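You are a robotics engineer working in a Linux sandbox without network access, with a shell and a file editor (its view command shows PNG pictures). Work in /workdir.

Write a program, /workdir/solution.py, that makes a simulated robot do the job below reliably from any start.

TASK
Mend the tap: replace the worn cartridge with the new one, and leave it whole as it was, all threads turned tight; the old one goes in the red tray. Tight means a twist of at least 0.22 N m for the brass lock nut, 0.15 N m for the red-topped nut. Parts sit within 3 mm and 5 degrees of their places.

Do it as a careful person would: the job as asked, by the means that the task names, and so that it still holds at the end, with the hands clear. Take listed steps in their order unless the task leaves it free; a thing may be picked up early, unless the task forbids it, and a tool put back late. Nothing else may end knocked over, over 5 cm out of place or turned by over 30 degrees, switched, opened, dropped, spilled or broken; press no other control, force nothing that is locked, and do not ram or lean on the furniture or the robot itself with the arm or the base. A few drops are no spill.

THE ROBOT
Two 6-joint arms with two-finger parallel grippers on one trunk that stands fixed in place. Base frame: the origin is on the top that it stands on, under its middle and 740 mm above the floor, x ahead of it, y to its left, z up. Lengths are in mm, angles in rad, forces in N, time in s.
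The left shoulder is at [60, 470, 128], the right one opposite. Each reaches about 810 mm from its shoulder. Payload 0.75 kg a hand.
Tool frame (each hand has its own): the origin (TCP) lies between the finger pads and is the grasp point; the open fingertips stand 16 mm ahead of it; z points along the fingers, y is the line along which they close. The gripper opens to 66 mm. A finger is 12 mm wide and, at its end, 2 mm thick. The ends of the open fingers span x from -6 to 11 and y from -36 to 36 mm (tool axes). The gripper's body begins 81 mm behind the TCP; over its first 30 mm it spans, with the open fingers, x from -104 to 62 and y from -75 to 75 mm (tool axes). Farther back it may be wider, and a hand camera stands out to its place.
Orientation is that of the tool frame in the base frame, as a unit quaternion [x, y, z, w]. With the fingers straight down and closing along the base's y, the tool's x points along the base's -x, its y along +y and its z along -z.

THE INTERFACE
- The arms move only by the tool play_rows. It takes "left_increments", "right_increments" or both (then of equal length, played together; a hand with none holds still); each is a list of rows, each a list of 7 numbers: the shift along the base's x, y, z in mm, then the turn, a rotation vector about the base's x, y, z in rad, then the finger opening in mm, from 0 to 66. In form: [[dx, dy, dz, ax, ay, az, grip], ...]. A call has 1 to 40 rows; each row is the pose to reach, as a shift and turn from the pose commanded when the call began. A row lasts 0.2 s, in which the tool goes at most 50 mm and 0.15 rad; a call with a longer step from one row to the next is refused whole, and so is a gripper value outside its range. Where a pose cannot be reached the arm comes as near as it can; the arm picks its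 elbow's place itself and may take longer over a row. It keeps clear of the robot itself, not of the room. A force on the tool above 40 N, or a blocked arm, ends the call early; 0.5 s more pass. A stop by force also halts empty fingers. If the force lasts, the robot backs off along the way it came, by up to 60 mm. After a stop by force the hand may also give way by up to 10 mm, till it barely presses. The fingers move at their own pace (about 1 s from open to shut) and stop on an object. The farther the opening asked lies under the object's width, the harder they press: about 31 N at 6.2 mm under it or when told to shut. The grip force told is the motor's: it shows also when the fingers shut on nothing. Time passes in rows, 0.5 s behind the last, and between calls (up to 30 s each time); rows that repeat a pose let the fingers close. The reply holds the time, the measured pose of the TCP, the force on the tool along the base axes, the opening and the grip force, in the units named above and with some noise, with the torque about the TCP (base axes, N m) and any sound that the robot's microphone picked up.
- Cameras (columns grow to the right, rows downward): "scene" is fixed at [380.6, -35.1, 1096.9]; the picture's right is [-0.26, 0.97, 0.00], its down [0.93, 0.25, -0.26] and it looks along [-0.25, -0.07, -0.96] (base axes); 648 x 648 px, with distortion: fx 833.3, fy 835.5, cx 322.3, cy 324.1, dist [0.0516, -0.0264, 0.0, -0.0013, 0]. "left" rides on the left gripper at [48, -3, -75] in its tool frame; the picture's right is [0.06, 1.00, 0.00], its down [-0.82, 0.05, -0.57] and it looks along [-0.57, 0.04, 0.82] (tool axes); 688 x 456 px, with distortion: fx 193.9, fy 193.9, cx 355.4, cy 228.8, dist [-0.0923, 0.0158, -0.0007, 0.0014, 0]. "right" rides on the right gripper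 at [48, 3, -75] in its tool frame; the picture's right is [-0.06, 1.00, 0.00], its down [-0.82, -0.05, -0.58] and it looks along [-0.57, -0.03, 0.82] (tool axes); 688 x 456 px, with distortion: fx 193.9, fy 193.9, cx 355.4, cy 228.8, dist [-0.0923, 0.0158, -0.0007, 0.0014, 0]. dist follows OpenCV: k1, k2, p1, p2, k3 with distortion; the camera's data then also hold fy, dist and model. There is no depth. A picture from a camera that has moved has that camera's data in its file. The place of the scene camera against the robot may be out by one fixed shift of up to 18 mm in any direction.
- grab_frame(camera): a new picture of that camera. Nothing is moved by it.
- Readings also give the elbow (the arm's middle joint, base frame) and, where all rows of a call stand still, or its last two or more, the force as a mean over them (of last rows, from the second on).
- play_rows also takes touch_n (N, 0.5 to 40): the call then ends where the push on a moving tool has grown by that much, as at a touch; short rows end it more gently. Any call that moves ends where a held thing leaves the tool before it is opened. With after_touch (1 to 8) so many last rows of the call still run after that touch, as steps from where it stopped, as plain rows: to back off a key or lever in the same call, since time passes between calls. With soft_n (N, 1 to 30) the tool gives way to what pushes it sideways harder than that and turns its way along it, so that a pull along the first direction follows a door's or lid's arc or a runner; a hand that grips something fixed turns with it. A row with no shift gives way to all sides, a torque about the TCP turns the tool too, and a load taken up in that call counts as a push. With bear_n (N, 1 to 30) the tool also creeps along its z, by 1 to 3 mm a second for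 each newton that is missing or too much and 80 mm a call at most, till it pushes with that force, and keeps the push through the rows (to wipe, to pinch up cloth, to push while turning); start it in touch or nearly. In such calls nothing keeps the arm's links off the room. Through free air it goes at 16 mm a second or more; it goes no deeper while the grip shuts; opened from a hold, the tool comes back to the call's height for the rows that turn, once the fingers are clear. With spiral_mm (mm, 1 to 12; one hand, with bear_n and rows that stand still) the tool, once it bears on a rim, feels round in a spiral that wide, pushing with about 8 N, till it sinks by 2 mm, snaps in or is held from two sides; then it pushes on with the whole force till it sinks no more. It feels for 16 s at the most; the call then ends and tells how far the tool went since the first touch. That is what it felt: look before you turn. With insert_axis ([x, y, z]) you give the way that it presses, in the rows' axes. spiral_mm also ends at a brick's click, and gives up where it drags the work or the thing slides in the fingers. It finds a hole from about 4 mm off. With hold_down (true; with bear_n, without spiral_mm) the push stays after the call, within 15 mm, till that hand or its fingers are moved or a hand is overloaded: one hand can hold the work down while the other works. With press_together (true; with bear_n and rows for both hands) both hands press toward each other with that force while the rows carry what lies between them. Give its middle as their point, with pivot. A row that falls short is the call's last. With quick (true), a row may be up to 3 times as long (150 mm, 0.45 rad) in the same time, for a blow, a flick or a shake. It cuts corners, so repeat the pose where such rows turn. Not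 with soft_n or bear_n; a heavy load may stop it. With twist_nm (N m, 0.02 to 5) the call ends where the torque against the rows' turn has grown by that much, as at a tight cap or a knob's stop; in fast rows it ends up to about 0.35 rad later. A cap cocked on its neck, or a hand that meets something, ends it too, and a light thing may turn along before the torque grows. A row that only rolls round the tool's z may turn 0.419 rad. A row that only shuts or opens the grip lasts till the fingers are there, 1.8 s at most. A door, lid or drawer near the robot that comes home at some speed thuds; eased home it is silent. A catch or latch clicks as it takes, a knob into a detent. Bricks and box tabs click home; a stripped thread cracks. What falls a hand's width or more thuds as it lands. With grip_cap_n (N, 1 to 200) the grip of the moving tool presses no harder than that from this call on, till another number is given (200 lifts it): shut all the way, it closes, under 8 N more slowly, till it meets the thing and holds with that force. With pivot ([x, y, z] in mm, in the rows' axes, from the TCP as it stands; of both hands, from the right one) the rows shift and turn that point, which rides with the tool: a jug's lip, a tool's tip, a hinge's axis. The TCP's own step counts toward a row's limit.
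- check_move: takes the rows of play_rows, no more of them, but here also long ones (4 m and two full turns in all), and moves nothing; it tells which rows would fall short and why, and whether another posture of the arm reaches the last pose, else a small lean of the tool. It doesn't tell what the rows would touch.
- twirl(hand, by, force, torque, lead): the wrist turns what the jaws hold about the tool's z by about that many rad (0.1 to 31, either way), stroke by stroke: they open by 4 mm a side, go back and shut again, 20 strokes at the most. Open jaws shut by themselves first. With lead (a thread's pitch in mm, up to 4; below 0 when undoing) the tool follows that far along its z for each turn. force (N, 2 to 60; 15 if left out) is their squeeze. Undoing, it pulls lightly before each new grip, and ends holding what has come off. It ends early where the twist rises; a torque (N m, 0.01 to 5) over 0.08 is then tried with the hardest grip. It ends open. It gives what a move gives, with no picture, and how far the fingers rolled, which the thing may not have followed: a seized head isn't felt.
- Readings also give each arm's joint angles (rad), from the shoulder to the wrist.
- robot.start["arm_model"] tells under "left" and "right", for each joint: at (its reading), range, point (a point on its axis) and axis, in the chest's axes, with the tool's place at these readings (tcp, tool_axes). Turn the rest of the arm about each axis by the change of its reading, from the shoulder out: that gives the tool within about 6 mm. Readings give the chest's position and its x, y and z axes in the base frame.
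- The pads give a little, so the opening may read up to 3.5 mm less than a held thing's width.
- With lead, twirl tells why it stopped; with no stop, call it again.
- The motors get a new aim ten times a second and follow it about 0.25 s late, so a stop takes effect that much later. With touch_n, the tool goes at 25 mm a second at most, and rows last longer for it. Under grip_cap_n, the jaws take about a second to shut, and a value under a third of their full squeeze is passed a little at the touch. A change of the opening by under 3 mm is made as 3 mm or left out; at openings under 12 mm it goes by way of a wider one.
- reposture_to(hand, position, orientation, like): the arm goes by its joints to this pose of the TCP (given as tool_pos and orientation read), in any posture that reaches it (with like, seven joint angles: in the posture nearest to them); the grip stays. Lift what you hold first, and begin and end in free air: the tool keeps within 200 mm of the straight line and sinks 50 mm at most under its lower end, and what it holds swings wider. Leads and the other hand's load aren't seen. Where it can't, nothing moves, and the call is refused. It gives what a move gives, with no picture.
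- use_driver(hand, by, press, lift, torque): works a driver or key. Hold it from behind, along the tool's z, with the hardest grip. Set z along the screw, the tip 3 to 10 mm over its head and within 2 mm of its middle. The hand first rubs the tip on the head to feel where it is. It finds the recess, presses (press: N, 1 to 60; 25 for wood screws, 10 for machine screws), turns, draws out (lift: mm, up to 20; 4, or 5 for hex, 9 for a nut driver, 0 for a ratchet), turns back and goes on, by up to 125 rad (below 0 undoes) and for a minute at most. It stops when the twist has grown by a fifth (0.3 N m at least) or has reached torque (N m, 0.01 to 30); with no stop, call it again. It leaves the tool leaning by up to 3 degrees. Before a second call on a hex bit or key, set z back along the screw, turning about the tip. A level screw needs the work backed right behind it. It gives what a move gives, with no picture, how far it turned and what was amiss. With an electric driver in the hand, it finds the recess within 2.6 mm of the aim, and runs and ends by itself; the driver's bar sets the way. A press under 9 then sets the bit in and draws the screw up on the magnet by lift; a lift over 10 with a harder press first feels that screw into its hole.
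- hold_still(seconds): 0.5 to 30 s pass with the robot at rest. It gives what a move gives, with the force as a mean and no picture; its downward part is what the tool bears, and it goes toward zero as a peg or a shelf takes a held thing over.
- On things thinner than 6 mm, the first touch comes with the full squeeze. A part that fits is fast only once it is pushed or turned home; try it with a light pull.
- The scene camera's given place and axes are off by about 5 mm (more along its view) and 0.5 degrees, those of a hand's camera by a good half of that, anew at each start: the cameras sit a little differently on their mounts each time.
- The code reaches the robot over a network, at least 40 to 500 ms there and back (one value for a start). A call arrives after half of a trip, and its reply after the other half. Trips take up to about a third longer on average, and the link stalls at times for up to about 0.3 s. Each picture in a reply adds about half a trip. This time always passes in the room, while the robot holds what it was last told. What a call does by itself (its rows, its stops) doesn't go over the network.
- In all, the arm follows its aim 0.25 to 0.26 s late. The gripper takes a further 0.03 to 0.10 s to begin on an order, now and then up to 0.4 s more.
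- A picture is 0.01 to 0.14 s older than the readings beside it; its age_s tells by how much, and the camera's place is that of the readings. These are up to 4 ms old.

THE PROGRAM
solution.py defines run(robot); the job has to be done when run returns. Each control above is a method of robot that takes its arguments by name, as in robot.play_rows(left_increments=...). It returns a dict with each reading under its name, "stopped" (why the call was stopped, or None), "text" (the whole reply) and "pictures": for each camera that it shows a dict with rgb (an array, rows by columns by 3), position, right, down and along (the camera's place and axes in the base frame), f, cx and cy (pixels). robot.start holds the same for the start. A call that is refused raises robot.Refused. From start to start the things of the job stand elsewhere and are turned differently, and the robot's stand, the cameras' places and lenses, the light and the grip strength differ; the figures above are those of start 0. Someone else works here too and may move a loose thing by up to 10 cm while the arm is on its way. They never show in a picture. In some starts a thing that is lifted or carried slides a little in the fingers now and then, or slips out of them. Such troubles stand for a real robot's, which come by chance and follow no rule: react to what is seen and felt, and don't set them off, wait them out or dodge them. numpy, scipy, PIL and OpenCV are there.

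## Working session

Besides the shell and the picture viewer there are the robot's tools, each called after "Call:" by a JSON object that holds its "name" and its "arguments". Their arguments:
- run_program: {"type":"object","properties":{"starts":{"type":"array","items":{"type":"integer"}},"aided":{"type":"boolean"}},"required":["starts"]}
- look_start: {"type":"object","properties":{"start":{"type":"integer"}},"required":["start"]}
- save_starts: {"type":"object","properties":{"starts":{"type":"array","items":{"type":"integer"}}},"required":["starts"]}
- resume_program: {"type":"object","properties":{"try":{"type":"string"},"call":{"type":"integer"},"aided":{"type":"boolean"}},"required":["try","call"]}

Start 0 reads:
t: 0.0
left_tool_pos: [396.4, 469.6, 287.0]
left_orientation: [0.004, 1.0, 0.0, -0.01]
left_ft_force: [0.2, -0.3, 0.2]
left_ft_torque: [0.04, 0.01, 0.02]
left_opening: 66.1
left_grip_force: 0.1
left_joint angles: [0.002, -0.047, 0.0, 1.428, 0.0, 1.78, -0.007]
left_elbow: [106.0, 470.1, 429.8]
right_tool_pos: [329.6, -335.5, 293.9]
right_orientation: [-0.001, 1.0, -0.005, -0.009]
right_ft_force: [0.8, -0.6, -0.7]
right_ft_torque: [0.02, 0.03, -0.04]
right_opening: 66.1
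right_grip_force: 0.0
right_joint angles: [0.464, -0.159, 0.0, 1.527, -0.002, 1.792, 0.463]
right_elbow: [70.0, -464.9, 434.1]
chest position: [0.1, -0.1, 128.1]
chest axes: [[1.0, -0.0002, 0.0], [0.0002, 1.0, 0.0], [0.0, 0.0, 1.0]]
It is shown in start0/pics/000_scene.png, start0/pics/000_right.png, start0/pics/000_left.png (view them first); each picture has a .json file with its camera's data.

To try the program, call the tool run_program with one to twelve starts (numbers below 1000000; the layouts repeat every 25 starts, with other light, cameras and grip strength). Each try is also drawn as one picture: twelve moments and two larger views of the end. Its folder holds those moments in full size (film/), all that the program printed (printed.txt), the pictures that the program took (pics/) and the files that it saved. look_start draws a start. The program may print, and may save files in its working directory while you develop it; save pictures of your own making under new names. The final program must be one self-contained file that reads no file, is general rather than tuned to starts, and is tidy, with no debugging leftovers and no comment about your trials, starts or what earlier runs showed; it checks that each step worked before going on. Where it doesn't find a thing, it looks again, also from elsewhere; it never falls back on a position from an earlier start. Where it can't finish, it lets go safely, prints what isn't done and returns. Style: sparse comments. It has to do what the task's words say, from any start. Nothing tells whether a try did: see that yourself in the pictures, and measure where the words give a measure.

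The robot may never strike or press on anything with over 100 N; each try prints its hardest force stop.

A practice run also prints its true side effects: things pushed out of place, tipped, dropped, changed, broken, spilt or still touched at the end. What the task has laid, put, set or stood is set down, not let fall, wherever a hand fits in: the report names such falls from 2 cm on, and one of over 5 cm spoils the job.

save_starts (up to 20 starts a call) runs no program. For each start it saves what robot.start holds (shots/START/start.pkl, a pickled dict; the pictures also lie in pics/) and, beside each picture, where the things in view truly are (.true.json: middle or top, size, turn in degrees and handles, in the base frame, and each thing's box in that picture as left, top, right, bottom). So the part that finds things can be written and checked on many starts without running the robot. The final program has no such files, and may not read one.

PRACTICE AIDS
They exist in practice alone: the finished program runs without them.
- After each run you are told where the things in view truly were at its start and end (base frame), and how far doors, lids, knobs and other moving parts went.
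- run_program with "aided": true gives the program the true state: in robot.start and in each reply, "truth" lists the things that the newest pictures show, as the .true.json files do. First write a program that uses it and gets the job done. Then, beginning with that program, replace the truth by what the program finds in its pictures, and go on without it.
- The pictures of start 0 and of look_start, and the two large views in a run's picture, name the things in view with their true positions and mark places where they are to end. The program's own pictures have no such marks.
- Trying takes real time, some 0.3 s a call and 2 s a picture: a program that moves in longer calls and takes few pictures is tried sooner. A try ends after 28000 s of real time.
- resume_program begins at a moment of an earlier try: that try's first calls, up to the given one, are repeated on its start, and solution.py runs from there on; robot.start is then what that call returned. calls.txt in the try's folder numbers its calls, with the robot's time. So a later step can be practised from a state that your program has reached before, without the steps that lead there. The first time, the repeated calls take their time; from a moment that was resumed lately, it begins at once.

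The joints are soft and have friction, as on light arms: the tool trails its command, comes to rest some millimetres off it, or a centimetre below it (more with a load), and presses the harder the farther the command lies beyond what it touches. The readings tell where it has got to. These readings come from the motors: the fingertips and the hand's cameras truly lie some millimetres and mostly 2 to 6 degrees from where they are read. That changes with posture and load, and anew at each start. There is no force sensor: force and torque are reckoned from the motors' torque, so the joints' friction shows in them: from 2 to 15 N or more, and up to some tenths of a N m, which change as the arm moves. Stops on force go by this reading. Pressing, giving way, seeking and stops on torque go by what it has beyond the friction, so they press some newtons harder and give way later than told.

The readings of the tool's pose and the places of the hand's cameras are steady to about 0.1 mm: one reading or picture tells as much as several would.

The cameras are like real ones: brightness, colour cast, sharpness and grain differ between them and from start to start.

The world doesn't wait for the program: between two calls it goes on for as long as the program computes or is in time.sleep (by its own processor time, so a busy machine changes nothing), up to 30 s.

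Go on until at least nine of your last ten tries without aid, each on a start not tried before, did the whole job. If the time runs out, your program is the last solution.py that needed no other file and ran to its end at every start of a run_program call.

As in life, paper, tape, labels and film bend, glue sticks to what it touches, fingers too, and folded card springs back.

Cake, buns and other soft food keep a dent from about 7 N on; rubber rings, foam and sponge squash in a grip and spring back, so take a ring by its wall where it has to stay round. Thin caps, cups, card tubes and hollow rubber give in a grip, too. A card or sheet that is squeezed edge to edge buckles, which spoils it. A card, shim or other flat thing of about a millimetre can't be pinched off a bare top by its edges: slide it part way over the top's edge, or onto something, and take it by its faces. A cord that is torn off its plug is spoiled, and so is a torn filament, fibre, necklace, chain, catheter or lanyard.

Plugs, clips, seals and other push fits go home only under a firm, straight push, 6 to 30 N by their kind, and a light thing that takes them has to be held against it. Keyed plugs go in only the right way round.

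```bash
cd /workdir && ls -laR . | head -50 && cat start0/pics/*.json && nproc && free -g && python3 -V
```

```text
.:
total 16
drwxr-xr-x  4 agent agent 4096 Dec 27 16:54 .
drwxr-xr-x 22 root  root  4096 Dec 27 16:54 ..
drwxr-xr-x  2 agent agent 4096 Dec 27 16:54 pics
drwxr-xr-x  3 agent agent 4096 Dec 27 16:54 start0

./pics:
total 8
drwxr-xr-x 2 agent agent 4096 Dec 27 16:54 .
drwxr-xr-x 4 agent agent 4096 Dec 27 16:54 ..

./start0:
total 12
drwxr-xr-x 3 agent agent 4096 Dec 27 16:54 .
drwxr-xr-x 4 agent agent 4096 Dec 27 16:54 ..
drwxr-xr-x 2 agent agent 4096 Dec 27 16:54 pics

./start0/pics:
total 1284
drwxr-xr-x 2 agent agent   4096 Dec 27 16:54 .
drwxr-xr-x 3 agent agent   4096 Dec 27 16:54 ..
-rw-r--r-- 1 agent agent    272 Jan  1  1970 000_left.json
-rw-r--r-- 1 agent agent 320590 Jan  1  1970 000_left.png
-rw-r--r-- 1 agent agent    277 Jan  1  1970 000_right.json
-rw-r--r-- 1 agent agent 339873 Jan  1  1970 000_right.png
-rw-r--r-- 1 agent agent    272 Jan  1  1970 000_scene.json
-rw-r--r-- 1 agent agent 626816 Jan  1  1970 000_scene.png
{"position": [349.7, 466.3, 363.1], "right": [-0.0509, 0.9987, -0.0], "down": [0.8279, 0.0422, 0.5593], "along": [0.5586, 0.0284, -0.8289], "f": 193.9, "cx": 355.4, "cy": 228.8, "fy": 193.9, "dist": [-0.0923, 0.0158, -0.0007, 0.0014, 0], "model": "radial", "age_s": 0.027}{"position": [283.4, -331.2, 370.3], "right": [0.0591, 0.9981, -0.0128], "down": [0.8266, -0.0418, 0.5613], "along": [0.5597, -0.0437, -0.8276], "f": 193.9, "cx": 355.4, "cy": 228.8, "fy": 193.9, "dist": [-0.0923, 0.0158, -0.0007, 0.0014, 0], "model": "radial", "age_s": 0.031}{"position": [380.6, -35.1, 1096.9], "right": [-0.2562, 0.9666, 0.0], "down": [0.9327, 0.2472, -0.2627], "along": [-0.2539, -0.0673, -0.9649], "f": 833.3, "cx": 322.3, "cy": 324.1, "fy":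 835.5, "dist": [0.0516, -0.0264, 0.0, -0.0013, 0], "model": "radial", "age_s": 0.104}2
               total        used        free      shared  buff/cache   available
Mem:               3           0           3           0           0           3
Swap:              0           0           0
Python 3.13.15
```

View /workdir/start0/pics/000_scene.png

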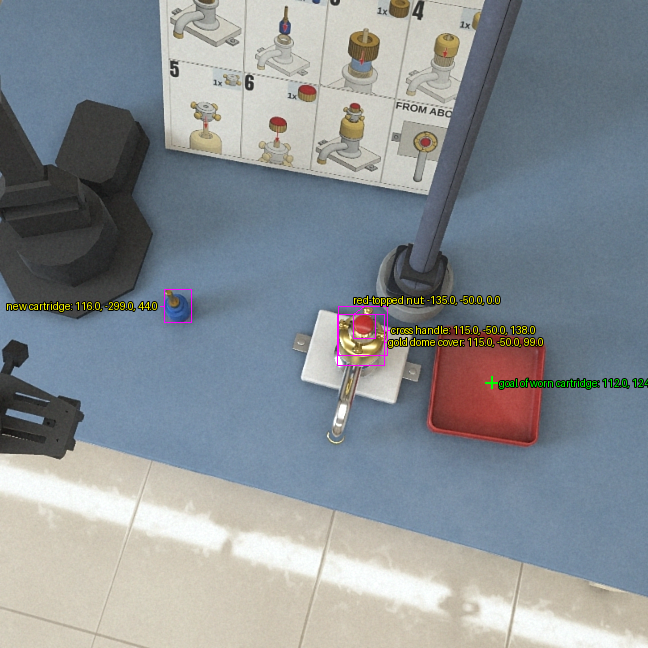

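View /workdir/start0/pics/000_right.png

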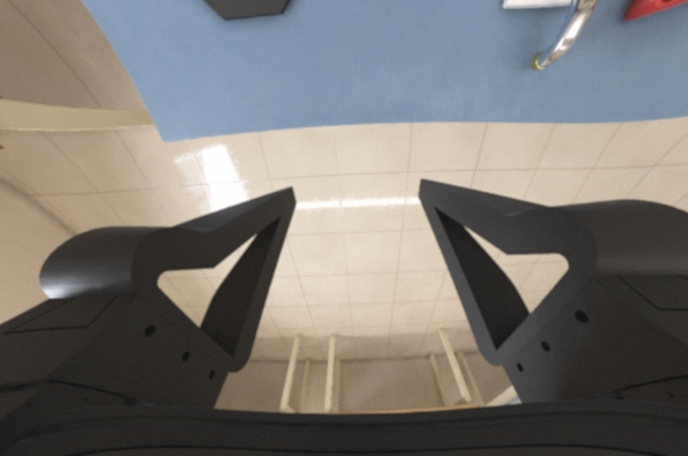

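View /workdir/start0/pics/000_left.png

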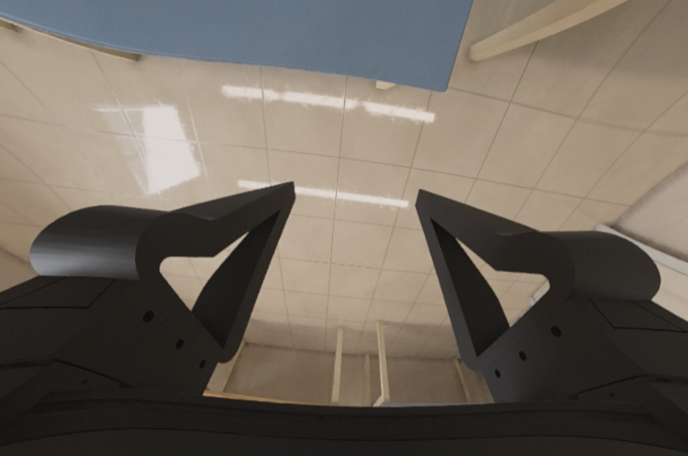

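Call:
{"name": "save_starts", "arguments": {"starts": [0,1,2,3,4,5,6,7,8,9,10,11,12,13,14,15,16,17,18,19]}}

```text
shots/0: start.pkl, pics/000_scene.true.json, pics/000_right.true.json, pics/000_left.true.json
shots/1: start.pkl, pics/000_scene.true.json, pics/000_right.true.json, pics/000_left.true.json
shots/2: start.pkl, pics/000_scene.true.json, pics/000_right.true.json, pics/000_left.true.json
shots/3: start.pkl, pics/000_scene.true.json, pics/000_right.true.json, pics/000_left.true.json
shots/4: start.pkl, pics/000_scene.true.json, pics/000_right.true.json, pics/000_left.true.json
shots/5: start.pkl, pics/000_scene.true.json, pics/000_right.true.json, pics/000_left.true.json
shots/6: start.pkl, pics/000_scene.true.json, pics/000_right.true.json, pics/000_left.true.json
shots/7: start.pkl, pics/000_scene.true.json, pics/000_right.true.json, pics/000_left.true.json
shots/8: start.pkl, pics/000_scene.true.json, pics/000_right.true.json, pics/000_left.true.json
shots/9: start.pkl, pics/000_scene.true.json, pics/000_right.true.json, pics/000_left.true.json
shots/10: start.pkl, pics/000_scene.true.json, pics/000_right.true.json, pics/000_left.true.json
shots/11: start.pkl, pics/000_scene.true.json, pics/000_right.true.json, pics/000_left.true.json
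shots/12: start.pkl, pics/000_scene.true.json, pics/000_right.true.json, pics/000_left.true.json
shots/13: start.pkl, pics/000_scene.true.json, pics/000_right.true.json, pics/000_left.true.json
shots/14: start.pkl, pics/000_scene.true.json, pics/000_right.true.json, pics/000_left.true.json
shots/15: start.pkl, pics/000_scene.true.json, pics/000_right.true.json, pics/000_left.true.json
shots/16: start.pkl, pics/000_scene.true.json, pics/000_right.true.json, pics/000_left.true.json
shots/17: start.pkl, pics/000_scene.true.json, pics/000_right.true.json, pics/000_left.true.json
shots/18: start.pkl, pics/000_scene.true.json, pics/000_right.true.json, pics/000_left.true.json
shots/19: start.pkl, pics/000_scene.true.json, pics/000_right.true.json, pics/000_left.true.json
```

Call:
{"name": "look_start", "arguments": {"start": 1}}

```text
t: 0.0
left_tool_pos: [271.5, 101.4, 317.3]
left_orientation: [0.003, 1.0, 0.01, -0.005]
left_ft_force: [0.8, -0.3, -0.1]
left_ft_torque: [0.04, 0.04, 0.0]
left_opening: 66.0
left_grip_force: 0.0
left_joint angles: [1.051, 0.344, 0.0, 0.792, 0.002, 2.028, 1.045]
left_elbow: [138.2, 334.0, 390.2]
right_tool_pos: [261.8, -121.4, 293.0]
right_orientation: [-0.004, 1.0, -0.009, -0.006]
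right_ft_force: [0.3, 0.1, 0.6]
right_ft_torque: [0.0, 0.01, 0.02]
right_opening: 66.0
right_grip_force: 0.0
right_joint angles: [1.045, 0.202, 0.0, 1.089, 0.002, 1.871, 1.037]
right_elbow: [118.9, -367.0, 410.1]
chest position: [-0.0, 0.0, 127.9]
chest axes: [[1.0, -0.0002, 0.0], [0.0002, 1.0, 0.0], [0.0, 0.0, 1.0]]
pictures: runs/002_start1/pics/000_scene.png, runs/002_start1/pics/000_right.png, runs/002_start1/pics/000_left.png
```

```bash
cd /workdir && ls -la . shots/0 shots/0/pics runs/* && cat shots/0/pics/*.true.json && python3 -c "
import pickle
d=pickle.load(open('shots/0/start.pkl','rb'))
for k,v in d.items():
    if k=='pictures':
        for c,p in v.items(): print(c,{a:(b if a!='rgb' else b.shape) for a,b in p.items()})
    else: print(k,':',v)
"
```

```text
.:
total 24
drwxr-xr-x  6 agent agent 4096 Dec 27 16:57 .
drwxr-xr-x 22 root  root  4096 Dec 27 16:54 ..
drwxr-xr-x  2 agent agent 4096 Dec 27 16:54 pics
drwxr-xr-x  3 agent agent 4096 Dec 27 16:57 runs
drwxr-xr-x 22 agent agent 4096 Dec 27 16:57 shots
drwxr-xr-x  3 agent agent 4096 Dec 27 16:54 start0

runs/002_start1:
total 12
drwxr-xr-x 3 agent agent 4096 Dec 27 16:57 .
drwxr-xr-x 3 agent agent 4096 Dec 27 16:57 ..
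drwxr-xr-x 2 agent agent 4096 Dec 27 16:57 pics

shots/0:
total 3088
drwxr-xr-x  3 agent agent    4096 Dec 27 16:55 .
drwxr-xr-x 22 agent agent    4096 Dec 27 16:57 ..
drwxr-xr-x  2 agent agent    4096 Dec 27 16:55 pics
-rw-r--r--  1 agent agent 3147069 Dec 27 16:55 start.pkl

shots/0/pics:
total 1376
drwxr-xr-x 2 agent agent   4096 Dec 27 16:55 .
drwxr-xr-x 3 agent agent   4096 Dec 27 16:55 ..
-rw-r--r-- 1 agent agent    272 Jan  1  1970 000_left.json
-rw-r--r-- 1 agent agent 343631 Jan  1  1970 000_left.png
-rw-r--r-- 1 agent agent    633 Jan  1  1970 000_left.true.json
-rw-r--r-- 1 agent agent    277 Jan  1  1970 000_right.json
-rw-r--r-- 1 agent agent 363261 Jan  1  1970 000_right.png
-rw-r--r-- 1 agent agent    633 Jan  1  1970 000_right.true.json
-rw-r--r-- 1 agent agent    272 Jan  1  1970 000_scene.json
-rw-r--r-- 1 agent agent 665276 Jan  1  1970 000_scene.png
-rw-r--r-- 1 agent agent    749 Jan  1  1970 000_scene.true.json
{"time_s": 0.0, "things": [{"name": "new cartridge", "centre": [116.0, -299.0, 44.0], "size": [32.0, 32.0, 88.0], "yaw": 72.0, "tilt": 0, "foot_top_z": [0.0, 88.0]}, {"name": "cross handle", "centre": [115.0, -50.0, 138.0], "size": [59.0, 59.0, 28.0], "yaw": 90.0, "tilt": 0, "foot_top_z": [124.0, 152.0]}, {"name": "gold dome cover", "centre": [115.0, -50.0, 99.0], "size": [57.0, 57.0, 40.0], "yaw": 90.0, "tilt": 0, "foot_top_z": [79.0, 119.0]}, {"name": "red-topped nut", "top": [-135.0, -50.0, 0.0], "size": [1280.0, 880.0], "yaw": 90.0}, {"name": "scrap tray", "top": [112.0, 124.0, 4.0], "size": [134.0, 134.0], "yaw": 96.0}]}{"time_s": 0.0, "things": [{"name": "new cartridge", "centre": [116.0, -299.0, 44.0], "size": [32.0, 32.0, 88.0], "yaw": 72.0, "tilt": 0, "foot_top_z": [0.0, 88.0]}, {"name": "cross handle", "centre": [115.0, -50.0, 138.0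], "size": [59.0, 59.0, 28.0], "yaw": 90.0, "tilt": 0, "foot_top_z": [124.0, 152.0]}, {"name": "gold dome cover", "centre": [115.0, -50.0, 99.0], "size": [57.0, 57.0, 40.0], "yaw": 90.0, "tilt": 0, "foot_top_z": [79.0, 119.0]}, {"name": "red-topped nut", "top": [-135.0, -50.0, 0.0], "size": [1280.0, 880.0], "yaw": 90.0}, {"name": "scrap tray", "top": [112.0, 124.0, 4.0], "size": [134.0, 134.0], "yaw": 96.0}]}{"time_s": 0.0, "things": [{"name": "new cartridge", "centre": [116.0, -299.0, 44.0], "size": [32.0, 32.0, 88.0], "yaw": 72.0, "tilt": 0, "foot_top_z": [0.0, 88.0], "box": [164, 289, 191, 322]}, {"name": "cross handle", "centre": [115.0, -50.0, 138.0], "size": [59.0, 59.0, 28.0], "yaw": 90.0, "tilt": 0, "foot_top_z": [124.0, 152.0], "box": [338, 306, 387, 355]}, {"name": "gold dome cover", "centre": [115.0, -50.0, 99.0], "size": [57.0, 57.0, 40.0], "yaw": 90.0, "tilt": 0, "foot_top_z": [79.0, 119.0], "box": [337, 314, 384, 365]}, {"name": "red-topped nut", "top": [-135.0, -50.0, 0.0], "size": [1280.0, 880.0], "yaw": 90.0, "box": [353, 314, 375, 338]}, {"name": "scrap tray", "top": [112.0, 124.0, 4.0], "size": [134.0, 134.0], "yaw": 96.0}]}stopped : None
text : t: 0.0
left_tool_pos: [396.4, 469.6, 287.0]
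left_orientation: [0.004, 1.0, 0.0, -0.01]
left_ft_force: [0.2, -0.3, 0.2]
left_ft_torque: [0.04, 0.01, 0.02]
left_opening: 66.1
left_grip_force: 0.1
left_joint angles: [0.002, -0.047, 0.0, 1.428, 0.0, 1.78, -0.007]
left_elbow: [106.0, 470.1, 429.8]
right_tool_pos: [329.6, -335.5, 293.9]
right_orientation: [-0.001, 1.0, -0.005, -0.009]
right_ft_force: [0.8, -0.6, -0.7]
right_ft_torque: [0.02, 0.03, -0.04]
right_opening: 66.1
right_grip_force: 0.0
right_joint angles: [0.464, -0.159, 0.0, 1.527, -0.002, 1.792, 0.463]
right_elbow: [70.0, -464.9, 434.1]
chest position: [0.1, -0.1, 128.1]
chest axes: [[1.0, -0.0002, 0.0], [0.0002, 1.0, 0.0], [0.0, 0.0, 1.0]]
t : 0.0
left_tool_pos : [396.4, 469.6, 287.0]
left_orientation : [0.004, 1.0, 0.0, -0.01]
left_ft_force : [0.2, -0.3, 0.2]
left_ft_torque : [0.04, 0.01, 0.02]
left_opening : 66.1
left_grip_force : 0.1
left_joint angles : [0.002, -0.047, 0.0, 1.428, 0.0, 1.78, -0.007]
left_elbow : [106.0, 470.1, 429.8]
right_tool_pos : [329.6, -335.5, 293.9]
right_orientation : [-0.001, 1.0, -0.005, -0.009]
right_ft_force : [0.8, -0.6, -0.7]
right_ft_torque : [0.02, 0.03, -0.04]
right_opening : 66.1
right_grip_force : 0.0
right_joint angles : [0.464, -0.159, 0.0, 1.527, -0.002, 1.792, 0.463]
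right_elbow : [70.0, -464.9, 434.1]
chest position : [0.1, -0.1, 128.1]
chest axes : [[1.0, -0.0002, 0.0], [0.0002, 1.0, 0.0], [0.0, 0.0, 1.0]]
scene {'position': array([ 380.6,  -35.1, 1096.9]), 'right': array([-0.2562,  0.9666,  0.    ]), 'down': array([ 0.9327,  0.2472, -0.2627]), 'along': array([-0.2539, -0.0673, -0.9649]), 'f': 833.3, 'cx': 322.3, 'cy': 324.1, 'fy': 835.5, 'dist': array([ 0.0516, -0.0264,  0.    , -0.0013,  0.    ]), 'model': 'radial', 'age_s': 0.104, 'rgb': (648, 648, 3)}
right {'position': array([ 283.4, -331.2,  370.3]), 'right': array([ 0.0591,  0.9981, -0.0128]), 'down': array([ 0.8266, -0.0418,  0.5613]), 'along': array([ 0.5597, -0.0437, -0.8276]), 'f': 193.9, 'cx': 355.4, 'cy': 228.8, 'fy': 193.9, 'dist': array([-0.0923,  0.0158, -0.0007,  0.0014,  0.    ]), 'model': 'radial', 'age_s': 0.031, 'rgb': (456, 688, 3)}
left {'position': array([349.7, 466.3, 363.1]), 'right': array([-0.0509,  0.9987, -0.    ]), 'down': array([0.8279, 0.0422, 0.5593]), 'along': array([ 0.5586,  0.0284, -0.8289]), 'f': 193.9, 'cx': 355.4, 'cy': 228.8, 'fy': 193.9, 'dist': array([-0.0923,  0.0158, -0.0007,  0.0014,  0.    ]), 'model': 'radial', 'age_s': 0.027, 'rgb': (456, 688, 3)}
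arm_model : {'left': {'at': [0.00157, -0.04643, 0.0, 1.4282, -0.0007, 1.77971, -0.00733], 'range': [[-3.05433, 3.05433], [-1.81514, 1.22173], [0.0, 0.0], [0.03491, 3.10669], [-3.05433, 3.05433], [-1.8326, 2.19911], [-3.05433, 3.05433]], 'point': [[60.0, 470.0, -48.0], [60.0, 470.0, 0.0], [60.0, 470.0, 0.0], [105.6, 469.9, 302.5], [302.0, 469.6, 340.0], [400.2, 469.5, 358.8], [398.2, 469.5, 254.1]], 'axis': [[0.0, 0.0, -1.0], [0.0016, 1.0, 0.0], [0.0, 0.0, 0.0], [0.0016, 1.0, 0.0], [-0.9822, 0.0016, -0.1879], [0.0015, 1.0, 0.0006], [0.02, -0.0007, 0.9998]], 'slides': [False, False, False, False, False, False, False], 'tcp': [396.3, 469.6, 159.1], 'tool_axes': [[-0.9998, 0.008, 0.0192], [0.008, 1.0, 0.0005], [-0.0192, 0.0007, -0.9998]]}, 'right': {'at': [0.46408, -0.1583, 0.0, 1.52786, -0.00105, 1.79263, 0.46164], 'range': [[-3.05433, 3.05433], [-1.81514, 1.22173], [0.0, 0.0], [0.03491, 3.10669], [-3.05433, 3.05433], [-1.8326, 2.19911], [-3.05433, 3.05433]], 'point': [[60.0, -470.0, -48.0], [60.0, -470.0, 0.0], [60.0, -470.0, 0.0], [70.3, -464.8, 305.7], [245.6, -377.1, 345.6], [333.2, -333.3, 365.6], [331.3, -334.3, 260.9]], 'axis': [[0.0, 0.0, 1.0], [-0.4476, 0.8942, 0.0], [0.0, 0.0, 0.0], [-0.4476, 0.8942, 0.0], [0.8762, 0.4385, 0.1999], [-0.4474, 0.8943, -0.001], [-0.0181, -0.0101, -0.9998]], 'slides': [False, False, False, False, False, False, False], 'tcp': [329.7, -335.3, 165.9], 'tool_axes': [[-0.9999, -0.0013, 0.0173], [-0.0015, 0.9999, -0.0101], [-0.0173, -0.0101, -0.9998]]}}
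```

View /workdir/runs/002_start1/pics/000_scene.png

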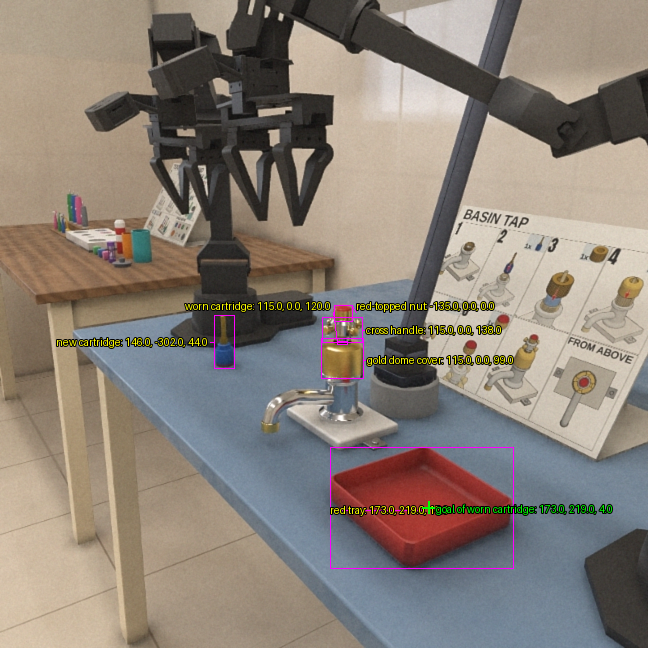

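Call:
{"name": "save_starts", "arguments": {"starts": [20,21,22,23,24,25,26,27,28,29,30,31,32,33,34,35,36,37,38,39]}}

```text
shots/20: start.pkl, pics/000_scene.true.json, pics/000_right.true.json, pics/000_left.true.json
shots/21: start.pkl, pics/000_scene.true.json, pics/000_right.true.json, pics/000_left.true.json
shots/22: start.pkl, pics/000_scene.true.json, pics/000_right.true.json, pics/000_left.true.json
shots/23: start.pkl, pics/000_scene.true.json, pics/000_right.true.json, pics/000_left.true.json
shots/24: start.pkl, pics/000_scene.true.json, pics/000_right.true.json, pics/000_left.true.json
shots/25: start.pkl, pics/000_scene.true.json, pics/000_right.true.json, pics/000_left.true.json
shots/26: start.pkl, pics/000_scene.true.json, pics/000_right.true.json, pics/000_left.true.json
shots/27: start.pkl, pics/000_scene.true.json, pics/000_right.true.json, pics/000_left.true.json
shots/28: start.pkl, pics/000_scene.true.json, pics/000_right.true.json, pics/000_left.true.json
shots/29: start.pkl, pics/000_scene.true.json, pics/000_right.true.json, pics/000_left.true.json
shots/30: start.pkl, pics/000_scene.true.json, pics/000_right.true.json, pics/000_left.true.json
shots/31: start.pkl, pics/000_scene.true.json, pics/000_right.true.json, pics/000_left.true.json
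shots/32: start.pkl, pics/000_scene.true.json, pics/000_right.true.json, pics/000_left.true.json
shots/33: start.pkl, pics/000_scene.true.json, pics/000_right.true.json, pics/000_left.true.json
shots/34: start.pkl, pics/000_scene.true.json, pics/000_right.true.json, pics/000_left.true.json
shots/35: start.pkl, pics/000_scene.true.json, pics/000_right.true.json, pics/000_left.true.json
shots/36: start.pkl, pics/000_scene.true.json, pics/000_right.true.json, pics/000_left.true.json
shots/37: start.pkl, pics/000_scene.true.json, pics/000_right.true.json, pics/000_left.true.json
shots/38: start.pkl, pics/000_scene.true.json, pics/000_right.true.json, pics/000_left.true.json
shots/39: start.pkl, pics/000_scene.true.json, pics/000_right.true.json, pics/000_left.true.json
```

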